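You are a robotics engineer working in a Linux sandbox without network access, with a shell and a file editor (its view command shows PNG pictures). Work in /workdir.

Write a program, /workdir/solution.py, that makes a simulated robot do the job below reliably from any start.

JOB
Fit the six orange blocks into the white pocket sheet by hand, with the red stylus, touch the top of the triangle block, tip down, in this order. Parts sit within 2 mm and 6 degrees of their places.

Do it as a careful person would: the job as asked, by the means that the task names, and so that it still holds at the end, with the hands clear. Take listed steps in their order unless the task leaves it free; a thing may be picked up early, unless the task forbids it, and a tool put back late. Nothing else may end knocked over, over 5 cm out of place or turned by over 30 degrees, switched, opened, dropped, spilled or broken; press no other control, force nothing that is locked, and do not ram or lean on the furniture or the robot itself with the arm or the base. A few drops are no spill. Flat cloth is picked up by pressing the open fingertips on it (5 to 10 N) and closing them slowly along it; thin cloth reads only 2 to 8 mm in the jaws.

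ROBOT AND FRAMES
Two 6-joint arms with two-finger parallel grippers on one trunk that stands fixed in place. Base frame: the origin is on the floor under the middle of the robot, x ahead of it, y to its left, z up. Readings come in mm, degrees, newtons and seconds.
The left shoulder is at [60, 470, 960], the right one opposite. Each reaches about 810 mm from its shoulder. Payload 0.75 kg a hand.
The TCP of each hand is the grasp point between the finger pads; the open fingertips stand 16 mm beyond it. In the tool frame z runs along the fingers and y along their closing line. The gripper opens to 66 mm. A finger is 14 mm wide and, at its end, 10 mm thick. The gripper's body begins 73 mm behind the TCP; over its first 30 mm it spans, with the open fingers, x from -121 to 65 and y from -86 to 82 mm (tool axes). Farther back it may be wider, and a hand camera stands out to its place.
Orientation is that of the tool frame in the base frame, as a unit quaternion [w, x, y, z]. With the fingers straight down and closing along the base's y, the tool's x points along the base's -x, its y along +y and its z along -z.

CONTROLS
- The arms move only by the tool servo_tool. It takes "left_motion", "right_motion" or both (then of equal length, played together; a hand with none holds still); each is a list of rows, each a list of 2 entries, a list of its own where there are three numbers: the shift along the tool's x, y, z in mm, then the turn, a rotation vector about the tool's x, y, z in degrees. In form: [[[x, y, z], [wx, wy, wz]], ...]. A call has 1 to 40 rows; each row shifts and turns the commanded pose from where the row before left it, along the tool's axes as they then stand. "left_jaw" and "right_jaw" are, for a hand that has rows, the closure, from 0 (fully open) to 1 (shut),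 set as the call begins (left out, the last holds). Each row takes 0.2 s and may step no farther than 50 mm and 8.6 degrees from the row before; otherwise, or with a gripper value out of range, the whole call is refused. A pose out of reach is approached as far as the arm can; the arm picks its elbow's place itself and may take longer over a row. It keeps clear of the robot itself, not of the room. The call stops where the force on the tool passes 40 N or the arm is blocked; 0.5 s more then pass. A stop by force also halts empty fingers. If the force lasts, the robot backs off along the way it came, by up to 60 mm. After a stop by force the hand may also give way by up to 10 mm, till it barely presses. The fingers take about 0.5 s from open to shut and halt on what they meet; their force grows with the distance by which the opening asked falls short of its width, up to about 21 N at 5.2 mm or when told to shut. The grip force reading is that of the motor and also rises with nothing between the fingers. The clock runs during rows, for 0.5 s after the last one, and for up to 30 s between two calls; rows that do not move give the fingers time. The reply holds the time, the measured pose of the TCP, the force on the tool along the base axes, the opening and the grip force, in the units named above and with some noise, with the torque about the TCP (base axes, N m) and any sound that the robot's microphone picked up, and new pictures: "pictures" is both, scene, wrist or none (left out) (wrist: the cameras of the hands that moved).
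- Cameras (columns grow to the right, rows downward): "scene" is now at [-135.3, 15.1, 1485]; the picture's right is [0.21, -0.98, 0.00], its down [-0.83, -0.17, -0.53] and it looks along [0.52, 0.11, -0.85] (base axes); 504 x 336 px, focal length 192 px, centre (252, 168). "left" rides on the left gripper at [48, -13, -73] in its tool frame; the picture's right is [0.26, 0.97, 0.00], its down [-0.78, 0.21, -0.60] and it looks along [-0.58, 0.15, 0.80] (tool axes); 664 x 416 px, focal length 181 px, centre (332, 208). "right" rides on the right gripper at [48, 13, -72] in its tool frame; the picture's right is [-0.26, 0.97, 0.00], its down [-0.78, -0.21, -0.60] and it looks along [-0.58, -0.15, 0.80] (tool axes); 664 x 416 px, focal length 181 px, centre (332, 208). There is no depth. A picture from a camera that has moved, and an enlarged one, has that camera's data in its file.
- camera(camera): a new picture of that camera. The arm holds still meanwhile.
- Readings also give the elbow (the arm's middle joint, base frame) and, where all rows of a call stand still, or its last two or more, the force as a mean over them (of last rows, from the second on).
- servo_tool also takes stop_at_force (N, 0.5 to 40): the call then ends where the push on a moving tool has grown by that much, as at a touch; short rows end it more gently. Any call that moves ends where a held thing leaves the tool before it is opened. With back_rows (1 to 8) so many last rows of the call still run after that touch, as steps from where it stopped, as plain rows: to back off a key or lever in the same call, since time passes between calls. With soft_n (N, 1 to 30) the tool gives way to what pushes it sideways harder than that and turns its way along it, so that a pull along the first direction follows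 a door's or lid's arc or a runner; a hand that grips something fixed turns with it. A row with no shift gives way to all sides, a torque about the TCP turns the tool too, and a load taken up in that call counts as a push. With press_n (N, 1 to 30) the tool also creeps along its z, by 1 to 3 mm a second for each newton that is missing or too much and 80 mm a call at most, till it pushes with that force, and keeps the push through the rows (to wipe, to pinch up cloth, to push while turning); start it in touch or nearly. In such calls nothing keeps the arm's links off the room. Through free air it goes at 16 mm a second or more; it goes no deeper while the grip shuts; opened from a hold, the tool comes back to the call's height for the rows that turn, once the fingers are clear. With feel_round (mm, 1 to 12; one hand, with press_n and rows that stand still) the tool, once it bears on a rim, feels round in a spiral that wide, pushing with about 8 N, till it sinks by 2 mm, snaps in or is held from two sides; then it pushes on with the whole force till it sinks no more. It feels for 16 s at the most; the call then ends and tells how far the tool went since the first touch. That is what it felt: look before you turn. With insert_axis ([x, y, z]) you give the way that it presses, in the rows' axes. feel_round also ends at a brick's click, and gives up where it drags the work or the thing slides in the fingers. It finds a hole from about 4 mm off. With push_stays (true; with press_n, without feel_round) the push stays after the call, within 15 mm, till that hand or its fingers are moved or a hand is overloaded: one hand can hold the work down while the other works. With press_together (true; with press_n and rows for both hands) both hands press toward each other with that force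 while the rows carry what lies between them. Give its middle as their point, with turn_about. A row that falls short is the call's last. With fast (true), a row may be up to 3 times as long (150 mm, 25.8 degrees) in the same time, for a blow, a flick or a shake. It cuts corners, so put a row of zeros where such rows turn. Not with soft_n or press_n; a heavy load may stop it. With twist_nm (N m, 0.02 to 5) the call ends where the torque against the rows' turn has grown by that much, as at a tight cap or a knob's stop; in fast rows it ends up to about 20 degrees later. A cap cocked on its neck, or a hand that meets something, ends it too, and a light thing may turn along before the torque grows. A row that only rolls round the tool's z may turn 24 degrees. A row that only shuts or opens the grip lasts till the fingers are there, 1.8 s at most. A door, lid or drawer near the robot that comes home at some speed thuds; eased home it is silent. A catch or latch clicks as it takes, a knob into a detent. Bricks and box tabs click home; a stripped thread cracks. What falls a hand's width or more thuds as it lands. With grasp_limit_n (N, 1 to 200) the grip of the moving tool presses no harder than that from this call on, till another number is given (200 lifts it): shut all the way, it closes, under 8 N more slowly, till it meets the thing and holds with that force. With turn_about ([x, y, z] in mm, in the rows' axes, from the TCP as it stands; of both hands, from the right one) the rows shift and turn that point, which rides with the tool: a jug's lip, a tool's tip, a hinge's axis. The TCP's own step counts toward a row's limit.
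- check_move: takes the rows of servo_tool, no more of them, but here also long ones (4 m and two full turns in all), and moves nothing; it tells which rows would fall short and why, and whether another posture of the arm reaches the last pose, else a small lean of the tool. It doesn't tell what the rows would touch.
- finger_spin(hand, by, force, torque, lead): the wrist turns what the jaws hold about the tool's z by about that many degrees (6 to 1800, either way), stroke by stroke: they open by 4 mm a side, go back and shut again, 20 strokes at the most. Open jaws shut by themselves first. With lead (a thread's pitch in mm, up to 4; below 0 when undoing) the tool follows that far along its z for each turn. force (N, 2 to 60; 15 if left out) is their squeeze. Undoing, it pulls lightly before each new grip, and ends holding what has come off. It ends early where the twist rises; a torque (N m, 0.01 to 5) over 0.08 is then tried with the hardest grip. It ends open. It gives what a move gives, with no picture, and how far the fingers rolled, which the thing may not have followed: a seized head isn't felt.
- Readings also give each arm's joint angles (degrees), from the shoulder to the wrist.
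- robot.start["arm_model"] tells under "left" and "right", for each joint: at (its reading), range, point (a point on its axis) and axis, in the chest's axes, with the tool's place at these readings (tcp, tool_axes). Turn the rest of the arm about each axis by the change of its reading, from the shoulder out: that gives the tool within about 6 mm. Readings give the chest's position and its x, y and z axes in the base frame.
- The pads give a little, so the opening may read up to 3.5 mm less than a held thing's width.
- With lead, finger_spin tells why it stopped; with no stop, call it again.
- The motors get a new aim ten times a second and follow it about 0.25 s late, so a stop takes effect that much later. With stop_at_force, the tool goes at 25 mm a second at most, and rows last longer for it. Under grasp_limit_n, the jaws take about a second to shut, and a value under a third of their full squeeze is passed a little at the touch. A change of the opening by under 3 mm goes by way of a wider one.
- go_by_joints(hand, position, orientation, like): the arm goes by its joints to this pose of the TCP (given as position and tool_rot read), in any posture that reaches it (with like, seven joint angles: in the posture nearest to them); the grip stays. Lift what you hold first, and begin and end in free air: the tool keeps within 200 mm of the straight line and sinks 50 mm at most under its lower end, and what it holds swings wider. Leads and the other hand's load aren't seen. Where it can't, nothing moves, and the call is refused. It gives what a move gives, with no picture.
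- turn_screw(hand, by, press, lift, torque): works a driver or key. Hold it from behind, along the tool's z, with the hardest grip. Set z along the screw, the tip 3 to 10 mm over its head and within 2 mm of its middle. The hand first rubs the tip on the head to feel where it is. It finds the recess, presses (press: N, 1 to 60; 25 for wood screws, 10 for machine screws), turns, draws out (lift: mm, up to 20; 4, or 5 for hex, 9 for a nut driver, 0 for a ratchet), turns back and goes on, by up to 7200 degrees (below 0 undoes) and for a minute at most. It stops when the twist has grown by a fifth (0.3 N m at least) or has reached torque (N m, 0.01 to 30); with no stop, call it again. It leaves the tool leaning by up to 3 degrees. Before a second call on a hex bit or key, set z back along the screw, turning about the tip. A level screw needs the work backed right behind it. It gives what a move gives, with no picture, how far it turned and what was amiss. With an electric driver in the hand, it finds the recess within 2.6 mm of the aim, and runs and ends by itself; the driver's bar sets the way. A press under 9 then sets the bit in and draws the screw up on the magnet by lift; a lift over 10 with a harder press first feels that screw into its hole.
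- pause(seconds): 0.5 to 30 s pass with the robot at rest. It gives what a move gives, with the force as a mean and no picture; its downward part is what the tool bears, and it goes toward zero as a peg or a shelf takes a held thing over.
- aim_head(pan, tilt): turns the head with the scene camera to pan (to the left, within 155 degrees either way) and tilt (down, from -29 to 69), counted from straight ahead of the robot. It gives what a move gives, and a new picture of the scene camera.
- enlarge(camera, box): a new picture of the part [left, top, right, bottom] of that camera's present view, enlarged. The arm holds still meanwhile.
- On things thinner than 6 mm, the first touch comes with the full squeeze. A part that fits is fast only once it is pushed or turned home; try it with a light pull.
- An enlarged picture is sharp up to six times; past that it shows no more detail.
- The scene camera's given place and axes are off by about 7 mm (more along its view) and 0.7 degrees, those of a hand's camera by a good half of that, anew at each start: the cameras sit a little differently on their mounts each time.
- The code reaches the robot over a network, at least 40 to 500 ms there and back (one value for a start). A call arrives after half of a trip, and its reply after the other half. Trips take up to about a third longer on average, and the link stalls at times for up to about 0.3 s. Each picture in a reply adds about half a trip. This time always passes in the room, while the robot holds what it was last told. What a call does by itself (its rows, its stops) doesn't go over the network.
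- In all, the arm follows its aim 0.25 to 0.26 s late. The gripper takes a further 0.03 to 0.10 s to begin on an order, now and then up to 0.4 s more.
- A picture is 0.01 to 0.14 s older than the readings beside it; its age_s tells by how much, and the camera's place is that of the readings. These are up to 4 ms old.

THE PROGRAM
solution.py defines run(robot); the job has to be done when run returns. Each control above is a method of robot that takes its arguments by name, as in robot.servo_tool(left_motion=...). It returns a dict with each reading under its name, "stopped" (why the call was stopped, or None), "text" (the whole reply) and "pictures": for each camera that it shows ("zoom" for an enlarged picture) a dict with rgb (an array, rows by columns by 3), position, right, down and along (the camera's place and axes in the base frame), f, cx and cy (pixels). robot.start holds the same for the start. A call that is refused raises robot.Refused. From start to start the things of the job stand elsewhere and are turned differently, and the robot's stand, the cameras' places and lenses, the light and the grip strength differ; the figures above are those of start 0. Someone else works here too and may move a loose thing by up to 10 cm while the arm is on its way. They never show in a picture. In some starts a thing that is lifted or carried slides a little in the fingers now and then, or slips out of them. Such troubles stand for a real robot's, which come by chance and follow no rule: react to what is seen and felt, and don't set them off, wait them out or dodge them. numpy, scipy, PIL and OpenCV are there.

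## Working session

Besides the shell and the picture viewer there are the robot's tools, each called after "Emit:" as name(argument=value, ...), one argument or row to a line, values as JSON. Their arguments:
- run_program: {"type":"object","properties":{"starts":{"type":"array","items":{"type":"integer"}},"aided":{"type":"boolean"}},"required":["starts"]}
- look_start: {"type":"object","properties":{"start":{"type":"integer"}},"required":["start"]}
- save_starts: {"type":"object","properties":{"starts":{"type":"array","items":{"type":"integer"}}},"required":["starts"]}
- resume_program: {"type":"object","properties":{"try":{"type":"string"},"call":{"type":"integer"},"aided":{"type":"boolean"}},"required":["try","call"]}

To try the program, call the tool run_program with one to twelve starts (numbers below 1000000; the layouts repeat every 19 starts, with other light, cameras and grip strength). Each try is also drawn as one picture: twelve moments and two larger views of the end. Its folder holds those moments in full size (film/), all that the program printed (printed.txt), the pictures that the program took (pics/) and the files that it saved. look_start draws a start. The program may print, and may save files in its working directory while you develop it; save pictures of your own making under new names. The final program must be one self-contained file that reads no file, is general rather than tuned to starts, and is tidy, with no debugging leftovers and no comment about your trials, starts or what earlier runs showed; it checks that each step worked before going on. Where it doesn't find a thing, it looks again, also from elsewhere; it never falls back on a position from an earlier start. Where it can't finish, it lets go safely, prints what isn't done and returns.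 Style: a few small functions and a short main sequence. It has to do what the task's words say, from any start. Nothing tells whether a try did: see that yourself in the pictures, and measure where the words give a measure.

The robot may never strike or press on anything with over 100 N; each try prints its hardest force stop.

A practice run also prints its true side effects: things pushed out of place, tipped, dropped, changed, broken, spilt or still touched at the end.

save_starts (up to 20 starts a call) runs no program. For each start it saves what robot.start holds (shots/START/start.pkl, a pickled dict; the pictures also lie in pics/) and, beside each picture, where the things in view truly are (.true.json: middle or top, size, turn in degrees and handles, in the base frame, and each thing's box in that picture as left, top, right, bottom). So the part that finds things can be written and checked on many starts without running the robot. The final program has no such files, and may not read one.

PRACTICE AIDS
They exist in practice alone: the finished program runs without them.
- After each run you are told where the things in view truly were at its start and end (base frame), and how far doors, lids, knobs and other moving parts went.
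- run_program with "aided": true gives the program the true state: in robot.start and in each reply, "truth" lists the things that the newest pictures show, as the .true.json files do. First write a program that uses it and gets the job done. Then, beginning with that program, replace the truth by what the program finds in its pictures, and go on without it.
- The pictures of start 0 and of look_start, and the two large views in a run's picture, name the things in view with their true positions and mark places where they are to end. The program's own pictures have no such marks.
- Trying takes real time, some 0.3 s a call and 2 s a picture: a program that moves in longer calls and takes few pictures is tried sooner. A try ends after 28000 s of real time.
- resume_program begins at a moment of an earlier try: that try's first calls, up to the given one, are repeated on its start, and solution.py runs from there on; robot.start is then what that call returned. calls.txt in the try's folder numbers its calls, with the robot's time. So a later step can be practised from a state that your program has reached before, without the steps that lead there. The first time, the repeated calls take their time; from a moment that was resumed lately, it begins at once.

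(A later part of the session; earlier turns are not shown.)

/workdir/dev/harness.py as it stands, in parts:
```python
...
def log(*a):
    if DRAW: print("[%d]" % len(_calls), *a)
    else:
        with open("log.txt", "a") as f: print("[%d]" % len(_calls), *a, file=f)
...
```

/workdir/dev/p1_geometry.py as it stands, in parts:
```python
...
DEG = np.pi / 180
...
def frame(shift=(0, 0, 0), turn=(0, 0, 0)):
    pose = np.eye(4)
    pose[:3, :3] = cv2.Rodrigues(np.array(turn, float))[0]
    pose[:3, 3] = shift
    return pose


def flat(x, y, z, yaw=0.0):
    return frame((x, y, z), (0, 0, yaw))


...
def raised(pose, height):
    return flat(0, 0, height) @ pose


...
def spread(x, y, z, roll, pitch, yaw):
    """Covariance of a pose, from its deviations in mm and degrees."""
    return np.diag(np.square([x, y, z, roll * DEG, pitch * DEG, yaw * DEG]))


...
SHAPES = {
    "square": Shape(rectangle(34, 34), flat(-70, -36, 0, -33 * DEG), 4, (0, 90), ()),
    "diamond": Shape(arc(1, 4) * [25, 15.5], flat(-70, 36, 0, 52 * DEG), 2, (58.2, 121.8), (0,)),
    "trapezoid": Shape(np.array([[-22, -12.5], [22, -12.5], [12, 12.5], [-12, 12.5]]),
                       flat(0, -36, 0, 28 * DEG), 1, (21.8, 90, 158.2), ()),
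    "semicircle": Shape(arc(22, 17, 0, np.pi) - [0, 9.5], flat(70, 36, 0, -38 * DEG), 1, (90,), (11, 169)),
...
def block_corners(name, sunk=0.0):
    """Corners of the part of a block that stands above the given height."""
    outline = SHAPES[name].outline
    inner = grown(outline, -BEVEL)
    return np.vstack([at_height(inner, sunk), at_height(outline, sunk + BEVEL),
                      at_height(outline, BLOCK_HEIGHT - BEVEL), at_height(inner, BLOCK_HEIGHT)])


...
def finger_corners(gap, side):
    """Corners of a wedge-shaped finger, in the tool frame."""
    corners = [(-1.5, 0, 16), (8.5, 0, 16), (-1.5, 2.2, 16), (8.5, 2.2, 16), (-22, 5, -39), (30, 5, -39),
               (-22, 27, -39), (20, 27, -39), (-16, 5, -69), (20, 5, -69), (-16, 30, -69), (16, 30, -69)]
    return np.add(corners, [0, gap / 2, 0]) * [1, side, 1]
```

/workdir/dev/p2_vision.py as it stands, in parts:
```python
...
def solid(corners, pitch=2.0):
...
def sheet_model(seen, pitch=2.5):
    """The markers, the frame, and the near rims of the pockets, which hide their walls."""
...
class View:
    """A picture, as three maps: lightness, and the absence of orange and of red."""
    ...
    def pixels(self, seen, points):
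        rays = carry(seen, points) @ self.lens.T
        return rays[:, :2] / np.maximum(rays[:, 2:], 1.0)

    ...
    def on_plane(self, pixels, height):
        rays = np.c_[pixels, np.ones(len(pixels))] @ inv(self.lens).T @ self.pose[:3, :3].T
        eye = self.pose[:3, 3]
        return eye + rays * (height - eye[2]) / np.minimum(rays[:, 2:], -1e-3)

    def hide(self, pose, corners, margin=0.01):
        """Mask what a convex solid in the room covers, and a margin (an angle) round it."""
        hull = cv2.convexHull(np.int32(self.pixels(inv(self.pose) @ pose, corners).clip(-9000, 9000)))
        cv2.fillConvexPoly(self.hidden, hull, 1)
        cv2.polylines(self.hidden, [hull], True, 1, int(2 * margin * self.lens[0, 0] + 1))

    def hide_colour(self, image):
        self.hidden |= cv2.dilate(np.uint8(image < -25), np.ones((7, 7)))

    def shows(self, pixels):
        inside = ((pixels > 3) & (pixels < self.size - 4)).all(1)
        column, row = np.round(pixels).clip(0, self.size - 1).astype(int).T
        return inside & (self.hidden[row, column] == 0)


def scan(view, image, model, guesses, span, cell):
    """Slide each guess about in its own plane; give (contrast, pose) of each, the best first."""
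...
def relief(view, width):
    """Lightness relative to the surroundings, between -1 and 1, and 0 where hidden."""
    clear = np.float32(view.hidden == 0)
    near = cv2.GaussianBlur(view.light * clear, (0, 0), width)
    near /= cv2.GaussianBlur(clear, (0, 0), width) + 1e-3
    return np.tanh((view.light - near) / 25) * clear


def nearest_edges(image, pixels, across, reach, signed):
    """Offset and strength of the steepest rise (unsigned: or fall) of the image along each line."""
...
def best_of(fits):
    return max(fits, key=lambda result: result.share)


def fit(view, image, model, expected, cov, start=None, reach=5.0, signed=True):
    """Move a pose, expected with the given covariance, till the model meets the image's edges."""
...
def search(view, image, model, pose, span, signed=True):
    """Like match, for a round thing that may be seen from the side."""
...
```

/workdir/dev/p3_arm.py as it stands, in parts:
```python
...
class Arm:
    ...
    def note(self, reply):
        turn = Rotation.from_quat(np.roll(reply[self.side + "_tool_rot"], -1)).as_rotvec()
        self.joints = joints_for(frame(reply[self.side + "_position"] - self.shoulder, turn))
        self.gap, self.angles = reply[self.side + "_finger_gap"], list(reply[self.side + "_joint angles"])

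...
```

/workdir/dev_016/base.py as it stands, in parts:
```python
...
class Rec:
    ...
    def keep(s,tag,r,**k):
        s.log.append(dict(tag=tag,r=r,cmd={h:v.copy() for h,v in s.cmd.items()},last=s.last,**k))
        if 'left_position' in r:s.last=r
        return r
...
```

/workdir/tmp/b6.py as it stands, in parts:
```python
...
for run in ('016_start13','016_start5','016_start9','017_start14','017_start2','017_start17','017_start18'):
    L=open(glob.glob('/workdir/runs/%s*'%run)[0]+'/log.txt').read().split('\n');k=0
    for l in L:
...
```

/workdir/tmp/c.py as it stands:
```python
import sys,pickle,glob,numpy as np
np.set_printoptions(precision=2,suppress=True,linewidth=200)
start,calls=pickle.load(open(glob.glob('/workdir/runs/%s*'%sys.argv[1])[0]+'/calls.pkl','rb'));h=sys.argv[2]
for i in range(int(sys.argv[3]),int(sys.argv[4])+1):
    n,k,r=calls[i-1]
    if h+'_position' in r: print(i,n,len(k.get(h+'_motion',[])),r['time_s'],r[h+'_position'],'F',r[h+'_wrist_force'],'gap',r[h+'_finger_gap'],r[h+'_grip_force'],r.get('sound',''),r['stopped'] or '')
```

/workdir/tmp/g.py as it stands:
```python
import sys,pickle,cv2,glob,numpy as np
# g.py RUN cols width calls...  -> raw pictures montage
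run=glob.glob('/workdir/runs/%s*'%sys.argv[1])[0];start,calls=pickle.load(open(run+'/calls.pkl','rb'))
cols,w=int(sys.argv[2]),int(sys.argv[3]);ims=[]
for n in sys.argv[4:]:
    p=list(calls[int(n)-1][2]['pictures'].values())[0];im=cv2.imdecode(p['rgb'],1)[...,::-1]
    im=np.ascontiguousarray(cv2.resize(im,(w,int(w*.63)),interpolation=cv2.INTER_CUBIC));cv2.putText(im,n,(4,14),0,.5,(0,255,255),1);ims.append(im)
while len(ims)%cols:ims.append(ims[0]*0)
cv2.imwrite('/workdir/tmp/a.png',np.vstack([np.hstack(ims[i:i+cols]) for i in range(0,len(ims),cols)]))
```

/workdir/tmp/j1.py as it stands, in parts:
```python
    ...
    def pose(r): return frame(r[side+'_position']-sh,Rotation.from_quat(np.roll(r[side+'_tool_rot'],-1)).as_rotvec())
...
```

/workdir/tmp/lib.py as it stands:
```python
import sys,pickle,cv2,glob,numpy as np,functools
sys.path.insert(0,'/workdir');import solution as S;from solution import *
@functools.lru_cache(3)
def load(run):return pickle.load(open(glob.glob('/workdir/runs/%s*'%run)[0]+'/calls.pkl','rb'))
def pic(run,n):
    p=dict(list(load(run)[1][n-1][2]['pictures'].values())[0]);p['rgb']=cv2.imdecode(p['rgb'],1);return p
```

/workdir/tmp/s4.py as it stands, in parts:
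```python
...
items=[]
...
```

Emit:
run_program(
  starts=[7,12,8,1],
)

```text
start 7: the program ran to its end; ended at 867 s after 577 calls; force stops 0; side effects: none; picture: runs/027_start7/film.png
truly, at the start (base frame, mm): square block middle [415.0, -45.0, 763.0], turned -84.0 degrees; triangle block middle [273.0, -14.0, 759.0], turned 29.0 degrees; semicircle block middle [346.0, 19.0, 763.0], turned -78.0 degrees; pentagon block middle [417.0, 19.0, 763.0], turned -95.0 degrees; diamond block middle [345.0, -45.0, 763.0], turned -6.0 degrees; trapezoid block middle [403.0, -213.0, 759.0], turned -138.0 degrees; red stylus middle [524.0, -29.0, 808.0], turned -90.0 degrees; block tray middle [380.0, -45.0, 754.0], turned -90.0 degrees; power switch middle [573.0, -73.0, 805.0], turned to 12.0 degrees (shut -12.0, open 12.0); pocket sheet middle [405.0, 195.0, 756.0], turned -90.0 degrees; stop button rim middle [639.0, -96.0, 854.0], turned to -0.0 degrees (shut 0.0, open 50.0); emergency stop button middle [639.0, -96.0, 854.0], slid to -0.0 (shut 0.0, open 4.0); stylus stand middle [524.0, -29.0, 772.0], turned -90.0 degrees; right latch lever middle [571.0, 5.0, 822.0], turned to -0.0 degrees (shut 0.0, open 110.0); keypad cord middle [632.0, -200.0, 760.0]; capture key middle [636.0, -269.0, 776.0], slid to -0.0 (shut 0.0, open 3.0)
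truly, at the end (base frame, mm): square block middle [375.0, 269.0, 768.0], turned -32.0 degrees; triangle block middle [441.0, 203.0, 765.0], turned 53.0 degrees; semicircle block middle [446.0, 128.0, 765.0], turned -130.0 degrees; pentagon block middle [375.0, 132.0, 765.0], turned -71.0 degrees; diamond block middle [448.0, 269.0, 765.0], turned -39.0 degrees; trapezoid block middle [374.0, 201.0, 765.0], turned 117.0 degrees; red stylus middle [524.0, -28.0, 808.0], turned -86.0 degrees; left latch lever middle [571.0, 325.0, 822.0], turned to -0.0 degrees (shut 0.0, open 110.0); left latch loop middle [571.0, 325.0, 809.0], turned to 0.0 degrees (shut 0.0, open 170.0); touch pointer middle [585.0, -525.0, 755.0], turned -90.0 degrees; pocket sheet middle [410.0, 200.0, 756.0], turned -91.0 degrees; save key middle [636.0, -371.0, 776.0], slid to -0.0 (shut 0.0, open 3.0); calibrate key middle [636.0, -337.0, 776.0], slid to -0.0 (shut 0.0, open 3.0); memory stick middle [644.0, -423.0, 754.0], turned -82.0 degrees
truly, parts that move: power switch turns from -12 (shut) to 12 (open) degrees: 12 at the start, 12 to 12 on the way, 12 at the end; stop button rim turns from 0 (shut) to 50 (open) degrees: -0 at the start, -0 to -0 on the way, -0 at the end; emergency stop button slides from 0 (shut) to 4 (open) mm: -0 at the start, -0 to -0 on the way, -0 at the end; right latch lever turns from 0 (shut) to 110 (open) degrees: -0 at the start, -0 to -0 on the way, -0 at the end; capture key slides from 0 (shut) to 3 (open) mm: -0 at the start, -0 to -0 on the way, -0 at the end; left latch lever turns from 0 (shut) to 110 (open) degrees: -0 at the start, -0 to -0 on the way, -0 at the end; left latch loop turns from 0 (shut) to 170 (open) degrees: 0 at the start, 0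 to 0 on the way, 0 at the end; save key slides from 0 (shut) to 3 (open) mm: -0 at the start, -0 to -0 on the way, -0 at the end
Trouble: let fall
Trouble: the square block is not where it was seen
Trouble: let fall
Trouble: let fall
Trouble: the fingers landed on something
Trouble: the square block is not where it was seen
Trouble: the left arm does not reach there
Trouble: let fall
Trouble: let fall
Trouble: let fall
Trouble: the left arm does not reach there
Done.
real time 1561 s, calls 577, pictures 231

start 12: the program ran to its end; ended at 812 s after 509 calls; force stops 0; side effects: none; picture: runs/027_start12/film.png
truly, at the start (base frame, mm): square block middle [465.0, -45.0, 763.0], turned -84.0 degrees; triangle block middle [325.0, -140.0, 759.0], turned 9.0 degrees; semicircle block middle [412.0, 12.0, 763.0], turned 83.0 degrees; pentagon block middle [467.0, 19.0, 763.0], turned -95.0 degrees; diamond block middle [333.0, -26.0, 759.0], turned 38.0 degrees; trapezoid block middle [463.0, -165.0, 759.0], turned 39.0 degrees; red stylus middle [562.0, 12.0, 808.0], turned -96.0 degrees; block tray middle [430.0, -45.0, 754.0], turned -90.0 degrees; stylus stand middle [562.0, 12.0, 772.0], turned -96.0 degrees; power switch middle [623.0, -73.0, 805.0], turned to 12.0 degrees (shut -12.0, open 12.0); right latch lever middle [621.0, 5.0, 822.0], turned to -0.0 degrees (shut 0.0, open 110.0); right latch loop middle [621.0, 5.0, 809.0], turned to 0.0 degrees (shut 0.0, open 170.0); stop button rim middle [689.0, -96.0, 854.0], turned to -0.0 degrees (shut 0.0, open 50.0); emergency stop button middle [689.0, -96.0, 854.0], slid to -0.0 (shut 0.0, open 4.0); pocket sheet middle [455.0, 195.0, 756.0], turned -90.0 degrees; keypad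 cord middle [682.0, -200.0, 760.0]
truly, at the end (base frame, mm): square block middle [419.0, 266.0, 765.0], turned -33.0 degrees; triangle block middle [490.0, 190.0, 765.0], turned 174.0 degrees; semicircle block middle [492.0, 125.0, 765.0], turned -128.0 degrees; pentagon block middle [421.0, 126.0, 765.0], turned -70.0 degrees; diamond block middle [490.0, 266.0, 765.0], turned -38.0 degrees; trapezoid block middle [418.0, 196.0, 765.0], turned -62.0 degrees; red stylus middle [562.0, 11.0, 808.0], turned -98.0 degrees; left latch lever middle [621.0, 325.0, 822.0], turned to -0.0 degrees (shut 0.0, open 110.0); left latch loop middle [621.0, 325.0, 809.0], turned to 0.0 degrees (shut 0.0, open 170.0); pocket sheet middle [455.0, 196.0, 756.0], turned -90.0 degrees; touch pointer middle [635.0, -525.0, 755.0], turned -90.0 degrees
truly, parts that move: power switch turns from -12 (shut) to 12 (open) degrees: 12 at the start, 12 to 12 on the way, 12 at the end; right latch lever turns from 0 (shut) to 110 (open) degrees: -0 at the start, -0 to -0 on the way, -0 at the end; right latch loop turns from 0 (shut) to 170 (open) degrees: 0 at the start, 0 to 0 on the way, 0 at the end; stop button rim turns from 0 (shut) to 50 (open) degrees: -0 at the start, -0 to -0 on the way, -0 at the end; emergency stop button slides from 0 (shut) to 4 (open) mm: -0 at the start, -0 to -0 on the way, -0 at the end; left latch lever turns from 0 (shut) to 110 (open) degrees: -0 at the start, -0 to -0 on the way, -0 at the end; carrying handle turns from 0 (shut) to 90 (open) degrees: -0 at the start, -0 to -0 on the way, -0 at the end; left latch loop turns from 0 (shut) to 170 (open) degrees: 0 at the start, 0 to 0 on the way, 0 at the end
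Trouble: let fall
Trouble: the pentagon block is not where it was seen
Trouble: the fingers did not close as planned
Trouble: let fall
Trouble: the triangle block is not where it was seen
Trouble: let fall
Trouble: let fall
Trouble: let fall
Trouble: let fall
Trouble: let fall
Trouble: the pentagon block is not where it was seen
Trouble: the left arm does not reach there
Trouble: the pentagon block is not where it was seen
Trouble: the pentagon block is not where it was seen
Done.
real time 1454 s, calls 509, pictures 213

start 8: the program ran to its end; ended at 1203 s after 766 calls; force stops 1, the hardest at 46 N; side effects: none; picture: runs/027_start8/film.png
truly, at the start (base frame, mm): square block middle [321.0, 15.0, 763.0], turned -80.0 degrees; triangle block middle [250.0, -174.0, 759.0], turned -49.0 degrees; semicircle block middle [249.0, 74.0, 763.0], turned -74.0 degrees; pentagon block middle [319.0, 78.0, 763.0], turned -91.0 degrees; diamond block middle [252.0, 10.0, 763.0], turned -2.0 degrees; trapezoid block middle [397.0, -153.0, 759.0], turned 7.0 degrees; red stylus middle [426.0, 5.0, 808.0], turned -81.0 degrees; stop button rim middle [539.0, -46.0, 854.0], turned to -0.0 degrees (shut 0.0, open 50.0); emergency stop button middle [539.0, -46.0, 854.0], slid to -0.0 (shut 0.0, open 4.0); power switch middle [473.0, -23.0, 805.0], turned to 12.0 degrees (shut -12.0, open 12.0); right latch lever middle [471.0, 55.0, 822.0], turned to -0.0 degrees (shut 0.0, open 110.0); stylus stand middle [426.0, 5.0, 772.0], turned -81.0 degrees; block tray middle [286.0, 12.0, 754.0], turned -86.0 degrees; carrying handle middle [469.0, 215.0, 789.0], turned to -0.0 degrees (shut 0.0, open 90.0); pocket sheet middle [305.0, 245.0,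 756.0], turned -90.0 degrees; keypad cord middle [532.0, -150.0, 760.0]
truly, at the end (base frame, mm): square block middle [270.0, 312.0, 765.0], turned 57.0 degrees; triangle block middle [337.0, 245.0, 765.0], turned 53.0 degrees; semicircle block middle [261.0, 85.0, 765.0], turned -73.0 degrees; pentagon block middle [270.0, 174.0, 765.0], turned 2.0 degrees; diamond block middle [342.0, 312.0, 765.0], turned -38.0 degrees; trapezoid block middle [270.0, 242.0, 765.0], turned -62.0 degrees; red stylus middle [426.0, 5.0, 808.0], turned -81.0 degrees; left latch lever middle [471.0, 375.0, 822.0], turned to -0.0 degrees (shut 0.0, open 110.0); left latch loop middle [471.0, 375.0, 809.0], turned to 0.0 degrees (shut 0.0, open 170.0); touch pointer middle [485.0, -475.0, 755.0], turned -90.0 degrees; pocket sheet middle [306.0, 242.0, 756.0], turned -90.0 degrees; memory stick middle [544.0, -373.0, 754.0], turned -82.0 degrees; carrying handle middle [469.0, 215.0, 789.0], turned to -0.0 degrees (shut 0.0, open 90.0); vision keypad middle [550.0, -270.0, 762.0], turned -90.0 degrees; wooden shape board middle [600.0, -600.0, 755.0], turned -90.0 degrees; capture key middle [536.0, -219.0, 776.0], slid to -0.0 (shut 0.0, open 3.0)
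truly, parts that move: stop button rim turns from 0 (shut) to 50 (open) degrees: -0 at the start, -0 to -0 on the way, -0 at the end; emergency stop button slides from 0 (shut) to 4 (open) mm: -0 at the start, -0 to -0 on the way, -0 at the end; power switch turns from -12 (shut) to 12 (open) degrees: 12 at the start, 12 to 12 on the way, 12 at the end; right latch lever turns from 0 (shut) to 110 (open) degrees: -0 at the start, -0 to -0 on the way, -0 at the end; carrying handle turns from 0 (shut) to 90 (open) degrees: -0 at the start, -0 to -0 on the way, -0 at the end; left latch lever turns from 0 (shut) to 110 (open) degrees: -0 at the start, -0 to -0 on the way, -0 at the end; left latch loop turns from 0 (shut) to 170 (open) degrees: 0 at the start, 0 to 0 on the way, 0 at the end; save key slides from 0 (shut) to 3 (open) mm: -0 at the start, -0 to -0 on the way, -0 at the end
Trouble: let fall
Trouble: let fall
Trouble: let fall
Trouble: let fall
Trouble: let fall
Trouble: let fall
Trouble: let fall
Trouble: the left arm fell short: stopped in row 5 (left hand): the force on the tool passed its limit at 46 N (the readings are from after the stop); the commanded pose is now the measured one
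Trouble: the semicircle is not in the fingers
Trouble: the semicircle block is not where it was seen
Trouble: the semicircle block is not where it was seen
Trouble: the semicircle block is not where it was seen
Trouble: the semicircle block is not where it was seen
Trouble: the semicircle block is not where it was seen
Trouble: the semicircle block is not where it was seen
Trouble: the semicircle block is not where it was seen
Trouble: the semicircle block is not where it was seen
Trouble: the semicircle block is not where it was seen
Trouble: the semicircle block is not where it was seen
Trouble: the semicircle block is not where it was seen
Trouble: the semicircle block is not where it was seen
Trouble: the semicircle block is not where it was seen
Not done: fit the semicircle block, touch the triangle block
real time 2186 s, calls 766, pictures 334

start 1: the program ran to its end; ended at 814 s after 480 calls; force stops 0; side effects: none; picture: runs/027_start1/film.png
truly, at the start (base frame, mm): square block middle [482.0, -48.0, 763.0], turned -90.0 degrees; triangle block middle [347.0, -161.0, 759.0], turned -136.0 degrees; semicircle block middle [421.0, 24.0, 763.0], turned -84.0 degrees; pentagon block middle [491.0, 16.0, 763.0], turned -101.0 degrees; diamond block middle [322.0, 22.0, 759.0], turned 108.0 degrees; trapezoid block middle [428.0, -208.0, 759.0], turned 16.0 degrees; red stylus middle [581.0, -42.0, 808.0], turned -100.0 degrees; pocket sheet middle [455.0, 195.0, 756.0], turned -90.0 degrees; block tray middle [448.0, -44.0, 754.0], turned -96.0 degrees; carrying handle middle [619.0, 165.0, 789.0], turned to -0.0 degrees (shut 0.0, open 90.0); right latch lever middle [621.0, 5.0, 822.0], turned to -0.0 degrees (shut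 0.0, open 110.0); right latch loop middle [621.0, 5.0, 809.0], turned to 0.0 degrees (shut 0.0, open 170.0); stylus stand middle [581.0, -42.0, 772.0], turned -100.0 degrees; left latch lever middle [621.0, 325.0, 822.0], turned to -0.0 degrees (shut 0.0, open 110.0); left latch loop middle [621.0, 325.0, 809.0], turned to 0.0 degrees (shut 0.0, open 170.0); power switch middle [623.0, -73.0, 805.0], turned to 12.0 degrees (shut -12.0, open 12.0)
truly, at the end (base frame, mm): square block middle [419.0, 265.0, 765.0], turned -33.0 degrees; triangle block middle [487.0, 198.0, 765.0], turned -126.0 degrees; semicircle block middle [493.0, 124.0, 765.0], turned -128.0 degrees; pentagon block middle [420.0, 123.0, 765.0], turned -142.0 degrees; diamond block middle [491.0, 265.0, 765.0], turned 142.0 degrees; trapezoid block middle [419.0, 195.0, 765.0], turned -62.0 degrees; red stylus middle [585.0, -41.0, 808.0], turned -102.0 degrees; left latch lever middle [621.0, 325.0, 822.0], turned to -0.0 degrees (shut 0.0, open 110.0); left latch loop middle [621.0, 325.0, 809.0], turned to 0.0 degrees (shut 0.0, open 170.0); pocket sheet middle [455.0, 195.0, 756.0], turned -90.0 degrees; touch pointer middle [635.0, -525.0, 755.0], turned -90.0 degrees
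truly, parts that move: carrying handle turns from 0 (shut) to 90 (open) degrees: -0 at the start, -0 to -0 on the way, -0 at the end; right latch lever turns from 0 (shut) to 110 (open) degrees: -0 at the start, -0 to -0 on the way, -0 at the end; right latch loop turns from 0 (shut) to 170 (open) degrees: 0 at the start, 0 to 0 on the way, 0 at the end; left latch lever turns from 0 (shut) to 110 (open) degrees: -0 at the start, -0 to -0 on the way, -0 at the end; left latch loop turns from 0 (shut) to 170 (open) degrees: 0 at the start, 0 to 0 on the way, 0 at the end; power switch turns from -12 (shut) to 12 (open) degrees: 12 at the start, 12 to 12 on the way, 12 at the end; stop button rim turns from 0 (shut) to 50 (open) degrees: -0 at the start, -0 to -0 on the way, -0 at the end; emergency stop button slides from 0 (shut) to 4 (open) mm: -0 at the start, -0 to -0 on the way, -0 at the end
Trouble: let fall
Trouble: let fall
Trouble: let fall
Trouble: let fall
Trouble: let fall
Trouble: let fall
Trouble: let fall
Trouble: the left arm does not reach there
Trouble: the left arm does not reach there
Done.
real time 1414 s, calls 480, pictures 191
```

```bash
cd /workdir/tmp && for s in 7 8; do echo == $s; grep "DROP\|TROUBLE\|PLAN\|pressed\|sits? square\|see s" ../runs/027_start$s/log.txt | grep -v "see st" | awk '{k=$0; sub(/^\[[0-9]+\] +/,"",k); print}' | cut -c1-92 | if [ $s = 7 ]; then grep -i "square\|DROP\|TROUBLE" | tail -42; else grep -A45 "DROP semi" | tail -46 | head -24; fi; done
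```

```text
== 7
[160] PLAN square left cost 2.8 tilt 16 [373.08 260.86 749.06] 
[163]   see square 0.98 [-1.77  0.46  0.16] [ 0.02 -0.02  1.11]
[165]   see square 0.91 [0.25 0.01 0.11] [-0.08  0.09  0.02]
[171] DROP square [395.56  82.98 782.81]
[173] TROUBLE let fall
[196] PLAN square left cost 0.2 tilt 0 [373.07 260.87 749.06] 
[199]   see square 0.48 [-0.03 -3.72  1.88] [0.06 0.01 0.15]
[199] TROUBLE the square block is not where it was seen
[243] DROP trapezoid [383.57  25.75 779.13]
[245] TROUBLE let fall
[264] DROP trapezoid [376.56 103.05 779.42]
[266] TROUBLE let fall
[302] PLAN square left cost 0.7 tilt 0 [373.07 260.87 749.06] 
[305]   see square 0.64 [ 3.74 -5.21 -3.54] [-0.04 -0.03 -0.4 ]
[307]   see square 0.69 [ 1.    0.66 -2.31] [-0.14 -0.02 -0.21]
[311] TROUBLE the fingers landed on something
[347] PLAN square left cost 0.2 tilt 0 [373.08 260.84 749.06] 
[350]   see square 0.42 [ 3.96 -3.13 -0.58] [ 0.   -0.   17.54]
[350] TROUBLE the square block is not where it was seen
[386] PLAN square left cost 0.3 tilt 0 [373.07 260.84 749.06] 
[389]   see square 0.95 [ 6.04  1.8  -4.37] [  3.72 -25.23  17.39]
[389] TROUBLE the left arm does not reach there
[425] PLAN square left cost 0.6 tilt 0 [373.08 260.84 749.06] 
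[428]   see square 0.85 [ 8.11 -2.47 -6.07] [  1.64 -13.23  17.74]
[430]   see square 0.86 [0.28 2.72 0.27] [ 0.75 -9.44 -0.11]
[437] DROP square [379.45 243.41 794.32]
[439] TROUBLE let fall
[448] PLAN square left cost 0.0 tilt 0 [375.12 270.47 749.06] 
[451]   see square 0.99 [ 0.37 -0.75  0.49] [-0.01  0.02  0.32]
[453]   see square 0.96 [ 0.25 -0.    0.26] [0.04 0.01 0.02]
[459] DROP square [380.15 265.05 776.25]
[461] TROUBLE let fall
[470] PLAN square left cost 0.0 tilt 0 [375.19 270.47 749.06] 
[473]   see square 1.00 [ 0.43 -0.93  0.53] [ 0.   -0.02  0.28]
[475]   see square 1.00 [0.25 0.1  0.24] [0.01 0.04 0.03]
[482] DROP square [378.99 267.08 777.22]
[484] TROUBLE let fall
[490]   sits? square share 0.75 xy 2.0 z 0.6
[495] TROUBLE the left arm does not reach there
[501]   sits? square share 0.75 xy 2.0 z 0.6
[539]   sits? square share 0.73 xy 1.9 z 0.6
[576]   sits? square share 0.78 xy 1.9 z 0.6
== 8
```

```bash
cd /workdir/tmp && grep -B22 -A12 "STOPPED" ../runs/027_start8/log.txt | grep -v "sits\|tray" | cut -c1-130; python3 - <<'E'
import pickle
s,c=pickle.load(open('/workdir/runs/027_start7/calls.pkl','rb'))
print([(i+1,x[0][:3]) for i,x in enumerate(c) if x[2]['pictures']][-5:])
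E
python3 g.py 027_start7 3 440 576 199 305 350 389 428
```

```text
[260]   trapezoid 0.91 [ 386.31 -151.81  766.01] yaw 4.9 lean 5.1 next 0.59
[261]   stylus 0.99 [417.5    5.65 774.1 ] [-0.  0.  1.]
[261] survey: sheet [299.01 244.57 778.73] -90.75 seated [] loose ['semicircle', 'square', 'trapezoid', 'triangle']
[261] LOOKOUT [ 400.   -100.    766.73]
[264]   calib right share 0.94 [0.94 0.94 0.94] [ 1.25 -1.07  0.86] [-0.05 -0.13  0.03]
[268] LOOKOUT [400.   100.   766.73]
[271]   calib left share 0.98 [0.98 0.98 0.98] [-0.   -0.71  1.28] [-0.15 -0.06  0.07]
[275] LOOKOUT [ 400.   -350.    766.73]
[278]   calib right share 0.94 [0.94 0.94 0.94] [-1.08  0.92  0.29] [ 0.06  0.15 -0.06]
[282] LOOKOUT [400.   350.   766.73]
[285]   calib left share 0.99 [0.99 0.99 0.99] [-0.27  0.34 -0.9 ] [ 0.11  0.13 -0.08]
[288]   diamond 0.70 [265.21 172.69 778.67] yaw 80.6 lean 4.0 next 0.37
[290]   from [239.71  76.54 769.74] [0. 0. 1.] [ 3.5  1.5 24.5]
[290] PLAN semicircle left cost 0.4 tilt 0 [334.09 174.11 772.73] 
[293]   see semicircle 0.83 [ 0.62  1.89 -1.39] [ 0.06 -0.01 -0.16]
[294]    settle 0.81 3.51 [ 0.05  0.58 -0.22 -0.36 -0.12 -0.08]
[295]   see semicircle 0.80 [ 0.78 -0.36 -0.4 ] [ 0.04 -0.01 -0.03]
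[296]    settle 1.27 4.09 [ 0.06  0.56 -0.05  0.13 -0.62  0.05]
[297]    settle 5.10 4.08 [ 0.09  0.22  0.61  0.13 -0.01  0.08]
[298]    settle 5.17 3.94 [ 0.13  0.29  0.43 -0.03  0.29  0.05]
[299]    settle 4.85 3.94 [ 0.05  0.34  0.35  0.21  0.29 -0.59]
[300]    settle 3.69 3.87 [ 0.09  0.42  0.18 -0.07  0.26 -0.21]
[301] STOPPED stopped in row 5 (left hand): the force on the tool passed its limit at 46 N (the readings are from after the stop);
[301] LAG [ 0.22  2.21  0.35 -0.51 -1.61  0.31] [-65.87  42.73  86.67   0.63  46.77   6.21]
[302] TROUBLE the left arm fell short: stopped in row 5 (left hand): the force on the tool passed its limit at 46 N (the readings 
[308] sheet share 0.78
[312]   semicircle 1.00 [241.39  76.56 769.9 ] yaw -74.9 lean 0.0 next 0.5
[312]   triangle 0.94 [ 235.94 -174.5   765.29] yaw 70.9 lean 0.1 next 0.46
[312]   trapezoid 0.92 [ 386.18 -151.74  766.17] yaw 5.1 lean 5.0 next 0.61
[312]   square 0.90 [314.81  16.33 769.79] yaw 9.0 lean 0.1 next 0.36
[313]   stylus 0.99 [417.57   5.65 773.98] [-0.  0.  1.]
[313] survey: sheet [299.01 244.57 778.73] -90.75 seated [] loose ['semicircle', 'square', 'trapezoid', 'triangle']
[313] LOOKOUT [ 400.   -100.    766.73]
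[316]   calib right share 0.94 [0.94 0.94 0.94] [ 1.17 -0.76 -0.  ] [-0.03 -0.12  0.07]
[(565, 'enl'), (566, 'enl'), (575, 'aim'), (576, 'enl'), (577, 'enl')]
```

View /workdir/tmp/a.png

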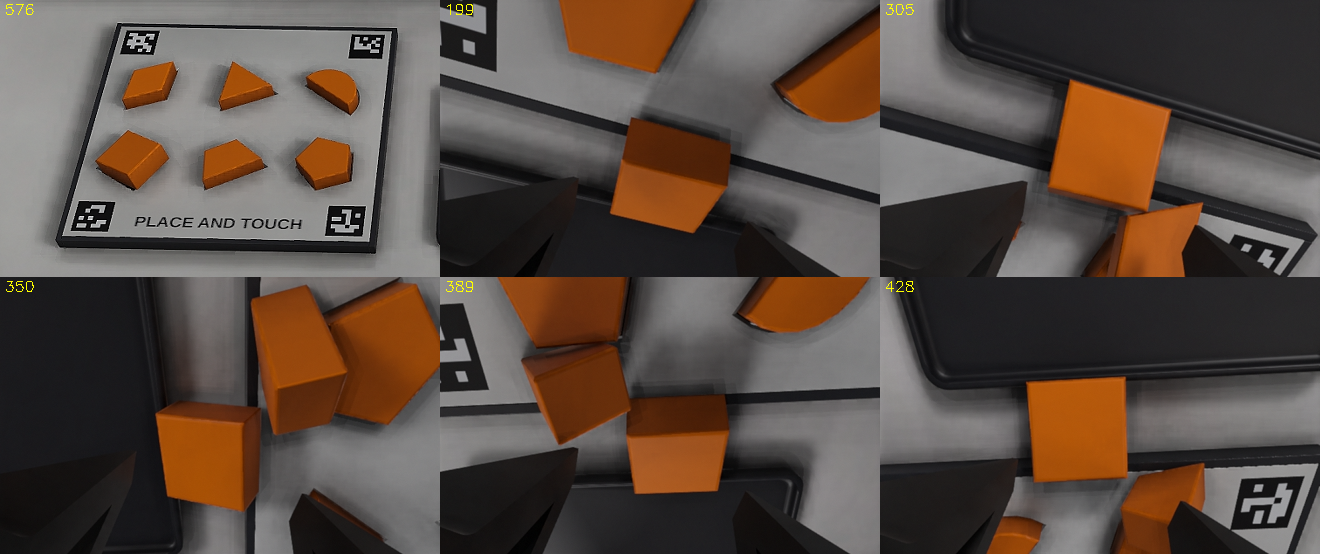

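```bash
cd /workdir/tmp && python3 - <<'E'
import glob,re,numpy as np,collections
np.set_printoptions(precision=2,suppress=True,linewidth=200)
D=collections.defaultdict(list);odd=[]
for d in sorted(glob.glob('/workdir/runs/02[1-7]*')):
    try:L=open(d+'/log.txt').readlines()
    except:continue
    for l in L:
        m=re.search(r'\[(\d+)\]\s+sits\? (\w+) share (\S+) xy (\S+) z (\S+)',l)
        if m:
            v=tuple(map(float,m.groups()[2:]))
            if v[0]>.7 and v[1]<2.05 and v[2]<2:
                D[m[2]].append(v)
                if v[0]<.85 or v[1]>1.3 or v[2]>1:odd.append((d[-11:].strip('/'),m[1],m[2][:4],v))
            elif v[0]>.6:odd.append((d[-11:].strip('/'),m[1],m[2][:4],v,'NO'))
for n,v in D.items():
    v=np.array(v);print(n,len(v),'share',np.percentile(v[:,0],[0,2,10,50]),'xy',np.percentile(v[:,1],[50,90,98,100]),'z',np.percentile(v[:,2],[0,50,90,98,100]))
seen=collections.defaultdict(list)
for o in odd:seen[o[0],o[2],len(o)].append(o)
for k,v in seen.items():print(k[:2],len(v),v[0][1],v[0][3:],v[-1][1],v[-1][3])
E
```

```text
pentagon 154 share [0.73 0.76 0.81 0.91] xy [0.4 0.8 0.9 1. ] z [-0.8 -0.3  0.5  0.5  0.6]
semicircle 142 share [0.92 0.92 0.94 0.98] xy [0.45 0.99 1.2  1.2 ] z [-0.6  0.3  0.5  0.7  0.7]
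diamond 148 share [0.83 0.84 0.93 0.94] xy [0.4  0.83 0.9  1.  ] z [-0.5 -0.3  0.3  0.5  0.5]
square 95 share [0.73 0.75 0.77 0.94] xy [0.3  0.6  1.91 2.  ] z [-0.6  -0.2   0.46  0.6   0.6 ]
triangle 110 share [0.89 0.95 0.99 1.  ] xy [0.4 0.7 0.7 0.8] z [-0.8  -0.4   0.7   0.96  1.1 ]
trapezoid 69 share [0.92 0.92 0.96 1.  ] xy [0.6 0.9 1.  1. ] z [-0.8   0.3   0.8   0.96  1.  ]
('022_start12', 'pent') 7 84 ((0.84, 0.1, 0.0),) 280 (0.83, 0.2, 0.1)
('022_start16', 'squa') 2 187 ((0.81, 0.5, -0.2),) 324 (0.83, 0.6, -0.2)
('025_start14', 'tria') 1 218 ((0.9, 0.4, 1.1),) 218 (0.9, 0.4, 1.1)
('027_start7', 'diam') 4 230 ((0.84, 0.4, 0.4),) 395 (0.84, 0.4, 0.4)
('027_start7', 'pent') 4 272 ((0.75, 0.3, -0.5),) 395 (0.74, 0.4, -0.3)
('027_start7', 'squa') 4 490 ((0.75, 2.0, 0.6),) 576 (0.78, 1.9, 0.6)
('027_start8', 'pent') 1 61 ((0.68, 0.2, -0.4), 'NO') 61 (0.68, 0.2, -0.4)
('027_start8', 'squa') 21 366 ((0.76, 0.3, -0.6),) 764 (0.78, 0.5, -0.4)
('027_start8', 'pent') 20 422 ((0.81, 0.3, 0.5),) 764 (0.79, 0.4, 0.5)
```

```bash
cd /workdir/tmp && cat > s2.py <<'E'
from lib import *
S.log=lambda *a:None
np.set_printoptions(precision=2,suppress=True,linewidth=200)
def sheet_in(view,guess=None):
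    # sheet pose in camera by plain search
    h=view.hidden.copy();view.hide_colour(view.orange)
    guesses=[inv(view.pose)@flat(*view.on_plane(np.array([view.size/2]),762)[0],(yaw-90)*DEG) for yaw in range(-8,9,2)]
    start=scan(view,relief(view,12),sheet_sketch,guesses,70,1.5)[0][1]
    r=fit(view,view.light,sheet_model,start,spread(30,30,30,3,3,5),reach=8);r=fit(view,view.light,sheet_model,r.seen,spread(30,30,30,3,3,5),reach=4);view.hidden=h
    return r
if __name__=='__main__':
  ims=[]
  for run,n,name in (('027_start8',61,'pentagon'),('027_start8',366,'square'),('027_start7',576,'square')):
    p=pic(run,n);v=View(p);r=sheet_in(v);exp=r.seen@raised(SHAPES[name].pocket,-6)
    pts,_=solid(block_corners(name,4.45))(exp);u=v.pixels(exp,pts);c=u.mean(0).astype(int)
    for src in (p['rgb'][...,::-1],np.dstack([np.uint8(-2.5*v.orange)]*3)):
        im=cv2.resize(np.ascontiguousarray(src[c[1]-40:c[1]+40,c[0]-40:c[0]+40]),None,fx=5,fy=5,interpolation=cv2.INTER_CUBIC)
        for q in u:cv2.circle(im,tuple(np.int32((q-c+40.5)*5)),2,(0,255,0),-1)
        ims.append(im)
  cv2.imwrite('a.png',np.vstack([np.hstack(ims[::2]),np.hstack(ims[1::2])]))
E
python3 s2.py
```

```text
(no output)
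```

View /workdir/tmp/a.png

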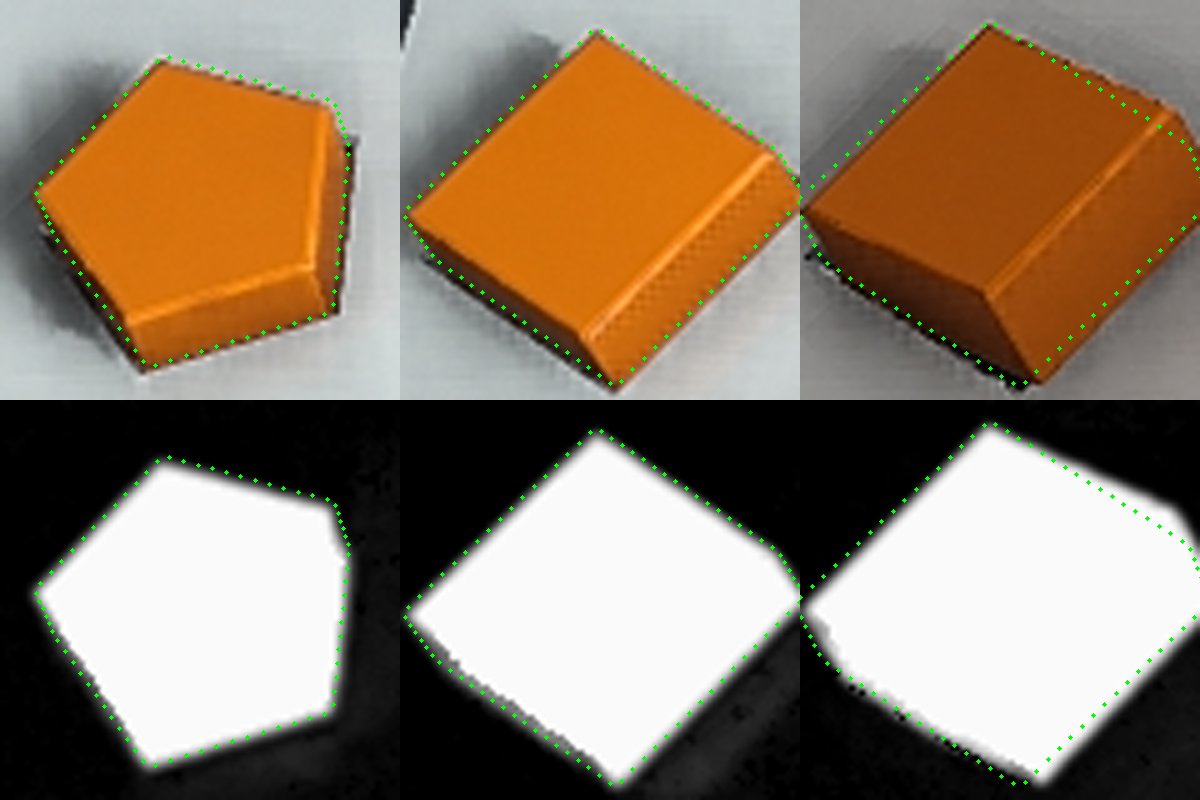

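```bash
cd /workdir/tmp && cat > s3.py <<'E'
from s2 import *
import re,collections,os
def bulge(view,sheet,name):
    seen=sheet@raised(SHAPES[name].pocket,-6)
    points,ways=solid(block_corners(name,4.45))(seen);pixels=view.pixels(seen,points);keep=view.shows(pixels)
    if keep.mean()<.95:return None
    across=(view.pixels(seen,points+.01*ways)-pixels)[:,::-1]*[-1,1];across/=norm(across,axis=1)[:,None]
    span=view.lens[0,0]/seen[2,3]
    off,st=nearest_edges(view.orange,pixels,across,np.ceil(4*span),True);f=st>6
    if f.sum()<5:return (0,9,9)
    return f.mean(),np.percentile(off[f],90)/span,np.percentile(off[f],10)/span
out=[]
for run in sys.argv[1:]:
    L=open(glob.glob('/workdir/runs/%s*'%run)[0]+'/log.txt').readlines();calls=load(run)[1];seated=[];sheet=None;lastn=None;k=0
    for l in L:
        n=int(l[1:l.index(']')])
        if 'sheet share' in l:lastn=n
        if 'survey:' in l:
            w=re.findall(r'-?\d+\.\d*',l);sheet=flat(*map(float,w[:3]),float(w[3])*DEG);seated=re.findall(r"'(\w+)'",l.split('loose')[0])
            v=View(pic(run,lastn));r=sheet_in(v)
            if r.share>.6:out+=[(run,lastn,'head',nm,nm in seated,bulge(v,r.seen,nm)) for nm in SHAPES]
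        if 'calib' in l and len(seated)>=2 and (k:=k+1)%2:
            v=View(pic(run,n));side=l.split()[2];rep=[c[2] for c in calls[:n] if side+'_finger_gap' in c[2]][-1]
            tool=frame(rep[side+'_position'],Rotation.from_quat(np.roll(rep[side+'_tool_rot'],-1)).as_rotvec())
            for sd in(-1,1):v.hide(tool,finger_corners(rep[side+'_finger_gap'],sd),4*DEG)
            h=v.hidden.copy();v.hide_colour(v.orange)
            g=[inv(v.pose)@sheet@flat(0,0,z*10,yaw*DEG) for yaw in np.arange(-9,10,1.5) for z in(-2,-1,0,1,2)]
            r=best_of(fit(v,v.light,sheet_model,s,spread(20,20,20,5,5,5),reach=9) for _,s in scan(v,relief(v,10),sheet_sketch,g,50,2)[:3])
            r=fit(v,v.light,sheet_model,r.seen,spread(20,20,20,5,5,5),reach=4);v.hidden=h
            if r.share>.75:out+=[(run,n,'hand',nm,True,b) for nm in seated if (b:=bulge(v,r.seen,nm))]
pickle.dump(out,open('bulge_%s.pkl'%sys.argv[1],'wb'))
E
(python3 s3.py 027_start7 021_start3 021_start6 022_start11 022_start16 027_start1 & python3 s3.py 027_start8 021_start10 022_start12 022_start15 027_start12; wait); cat > s4.py <<'E'
import pickle,glob,numpy as np,collections
np.set_printoptions(precision=2,suppress=True,linewidth=200)
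o=sum([pickle.load(open(f,'rb')) for f in glob.glob('bulge_*.pkl')],[])
for cam in('head','hand'):
    v=np.array([x[5] for x in o if x[2]==cam and x[4] and x[5] and not(x[0]=='027_start7' and x[3]=='square')]);print(cam,len(v),'found',np.percentile(v[:,0],[0,1,5,50]),'out',np.percentile(v[:,1],[50,95,99,100]),'in',np.percentile(v[:,2],[0,1,5,50]))
    print([(x[0],x[1],x[3][:4],np.round(x[5],1).tolist()) for x in o if x[2]==cam and x[4] and x[5] and (x[5][1]>1.1 or x[5][0]<.7)][:16])
print('unseated',[(x[0],x[1],x[3][:4],np.round(x[5],1).tolist()) for x in o if not x[4] and x[5] and x[5][0]>.5][:12])
E
python3 s4.py
```

```text
head 558 found [0.76 0.76 0.93 1.  ] out [0.39 2.38 3.81 3.84] in [-4.6  -4.58 -3.95 -0.67]
[('027_start7', 490, 'squa', [1.0, 1.7, -1.1]), ('027_start7', 501, 'squa', [1.0, 1.7, -1.1]), ('027_start7', 539, 'squa', [1.0, 1.7, -1.1]), ('027_start7', 576, 'squa', [1.0, 1.7, -1.0]), ('027_start8', 665, 'squa', [0.9, 3.4, -4.6]), ('027_start8', 665, 'diam', [1.0, 2.4, -2.2]), ('027_start8', 665, 'trap', [0.9, 3.8, -4.0]), ('027_start8', 665, 'pent', [0.8, 2.4, -4.1]), ('027_start8', 665, 'tria', [1.0, 2.4, -2.6]), ('027_start8', 676, 'squa', [0.9, 3.3, -4.6]), ('027_start8', 676, 'diam', [1.0, 2.4, -2.1]), ('027_start8', 676, 'trap', [0.9, 3.8, -4.0]), ('027_start8', 676, 'pent', [0.8, 2.4, -4.1]), ('027_start8', 676, 'tria', [1.0, 2.4, -2.6]), ('027_start8', 687, 'squa', [0.9, 3.3, -4.6]), ('027_start8', 687, 'diam', [1.0, 2.4, -2.1])]
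hand 44 found [0.82 0.82 0.82 1.  ] out [0.42 0.95 1.36 1.36] in [-2.39 -2.39 -1.71 -0.91]
[('027_start1', 437, 'semi', [1.0, 1.4, -2.4]), ('027_start12', 437, 'semi', [1.0, 1.4, -2.4])]
unseated [('027_start7', 467, 'squa', [0.5, 1.4, -4.5]), ('027_start8', 61, 'pent', [1.0, 0.3, -0.9]), ('027_start8', 85, 'pent', [1.0, 2.1, -2.7])]
```

```bash
cd /workdir/tmp && grep "^\[665\]" ../runs/027_start8/log.txt | cut -c1-100; sed -i 's/np.percentile(off\[f\],90)/np.percentile(off[f],96)/; s/keep.mean()<.95:return None/keep.mean()<.6:return None\n    points,ways,pixels=points[keep],ways[keep],pixels[keep]/; s/if r.share>.6:out/if r.share>.85:out/' s3.py; (python3 s3.py 027_start7 021_start3 021_start6 022_start11 022_start16 027_start1 & python3 s3.py 027_start8 021_start10 022_start12 022_start15 027_start12; wait); python3 s4.py
```

```text
[665] sheet share 0.76
[665]   sits? square share 0.81 xy 0.5 z -0.3
[665]   sits? diamond share 0.94 xy 0.2 z -0.3
[665]   sits? trapezoid share 1.00 xy 0.4 z 0.3
[665]   sits? pentagon share 0.79 xy 0.4 z 0.6
[665]   sits? triangle share 1.00 xy 0.4 z -0.5
[665]   tray 1.39 [291.34  26.71 766.73]
head 478 found [0.76 1.   1.   1.  ] out [0.46 0.64 0.74 0.83] in [-1.18 -1.05 -1.   -0.64]
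[('027_start7', 490, 'squa', [1.0, 2.3, -1.1]), ('027_start7', 501, 'squa', [1.0, 2.3, -1.1]), ('027_start7', 539, 'squa', [1.0, 2.3, -1.1]), ('027_start7', 576, 'squa', [1.0, 2.3, -1.0])]
hand 64 found [0.82 0.82 0.82 1.  ] out [0.55 1.08 1.62 1.62] in [-2.39 -2.39 -1.6  -0.81]
[('027_start1', 437, 'semi', [1.0, 1.6, -2.4]), ('021_start10', 171, 'semi', [1.0, 1.2, -1.7]), ('027_start12', 437, 'semi', [1.0, 1.6, -2.4])]
unseated [('027_start7', 467, 'squa', [0.5, 1.5, -4.5])]
```

```bash
cd /workdir/tmp && grep "sheet share\|survey" ../runs/027_start8/log.txt | head -4 | cut -c1-100; python3 - <<'E'
from s2 import *
ims=[]
for n in (6,665):
    try:p=pic('027_start8',n)
    except:continue
    v=View(p);r=sheet_in(v);print(r.share,(v.pose@r.seen)[:3,3])
    im=cv2.resize(np.ascontiguousarray(p['rgb'][...,::-1]),None,fx=1.3,fy=1.3,interpolation=cv2.INTER_CUBIC)
    for q in v.pixels(r.seen,sheet_model(r.seen)[0]):cv2.circle(im,tuple(np.int32((q+.5)*1.3)),1,(0,255,0),-1)
    ims.append(im)
cv2.imwrite('a.png',np.hstack(ims))
E
```

```text
[6] sheet share 0.79
[10] survey: sheet [299.05 246.96 778.73] -90.69 seated [] loose ['diamond', 'pentagon', 'semicircle
[30] sheet share 0.78
[34] survey: sheet [299.04 246.96 778.73] -90.68 seated [] loose ['diamond', 'pentagon', 'semicircle
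0.7888182648481628 [298.05 246.49 777.97]
0.7323948460719891 [305.9  245.39 772.11]
```

View /workdir/tmp/a.png

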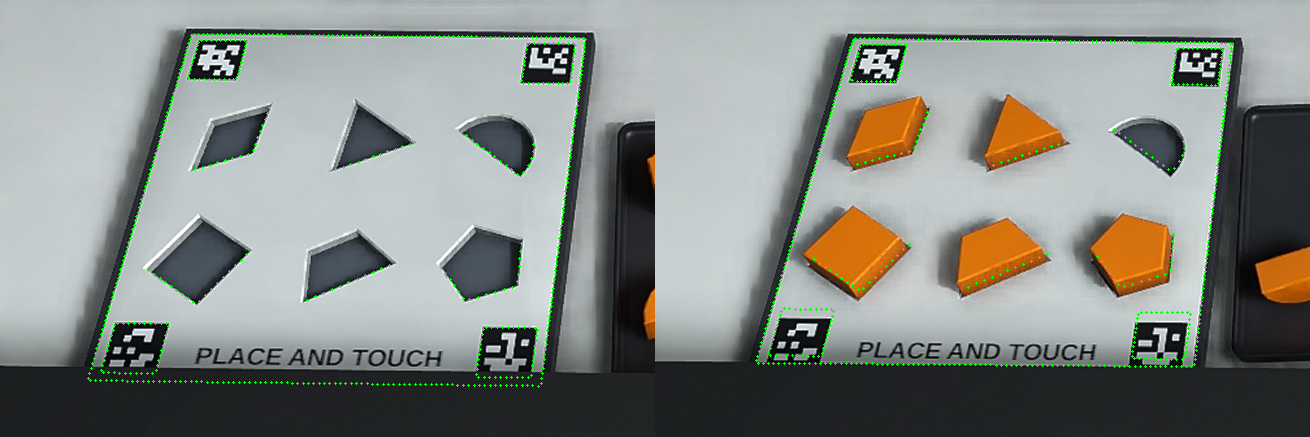

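```bash
cd /workdir/tmp && python3 c.py 027_start8 left 291 303 | cut -c1-120; grep -A9 "PLAN semi" ../runs/027_start8/log.txt | grep "PLAN\|see\|held\|grip\|sunk" | sed -n '4,16p' | cut -c1-110; python3 g.py 027_start8 3 440 293 295 308 310 311 312
```

```text
291 servo_tool 4 454.4 [310.9, 467.5, 1014.6] F [1.7, -0.4, 0.2] gap 36.1 0.2  
292 servo_tool 18 458.7 [241.3, 62.1, 813.3] F [-0.9, 3.5, 0.8] gap 36.1 0.1  
294 servo_tool 8 461.3 [245.1, 61.5, 794.5] F [-2.3, 1.4, 12.4] gap 35.7 0.1  
296 servo_tool 8 464.0 [244.4, 61.2, 794.6] F [-4.1, 5.2, 13.9] gap 35.6 0.1  
297 servo_tool 8 466.2 [246.5, 56.0, 794.8] F [-3.4, 2.2, 19.3] gap 35.8 0.1  
298 servo_tool 8 468.5 [246.6, 56.0, 794.7] F [-3.4, 1.2, 19.8] gap 35.8 0.0  
299 servo_tool 8 470.7 [246.4, 56.4, 794.7] F [-1.6, -1.7, 22.1] gap 35.8 0.0  
300 servo_tool 8 473.0 [246.4, 57.5, 794.6] F [-1.6, -3.6, 22.0] gap 35.9 0.1  
301 servo_tool 7 474.6 [246.5, 57.4, 795.0] F [-1.2, 0.8, 3.4] gap 35.8 0.1  stopped in row 5 (left hand): the force on 
302 go_by_joints 0 475.4 [246.3, 57.3, 795.1] F [0.0, -1.1, 0.6] gap 35.9 0.2  
303 servo_tool 4 476.8 [245.5, 57.0, 795.2] F [-0.3, 0.7, -1.5] gap 40.1 0.1  
[453] PLAN semicircle left cost 3.2 tilt 16 [334.66 173.79 772.73] 
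[456]   see semicircle 0.86 [ 0.76  2.9  -2.34] [ 0.04  0.01 -0.04]
[458]   see semicircle 0.85 [ 1.03 -1.26 -0.21] [-0.    0.01  0.12]
[464]   sunk [ 2.3  11.47 -8.36]
[481] PLAN semicircle left cost 1.0 tilt 8 [334.69 173.79 772.73] 
[484]   see semicircle 0.43 [-2.5   2.14  3.58] [ 0.01  0.01 -2.91]
[484] TROUBLE the semicircle block is not where it was seen
[523] PLAN semicircle left cost 1.1 tilt 8 [334.92 173.8  772.73] 
[526]   see semicircle 0.37 [-2.34 -3.28  0.28] [ 0.01 -0.   -3.08]
[526] TROUBLE the semicircle block is not where it was seen
[536] PLAN semicircle left cost 4.0 tilt 8 [334.92 173.8  772.73] 
[539]   see semicircle 0.39 [-4.93 -0.09  5.95] [ 0.01 -0.01 -3.4 ]
[539] TROUBLE the semicircle block is not where it was seen
```

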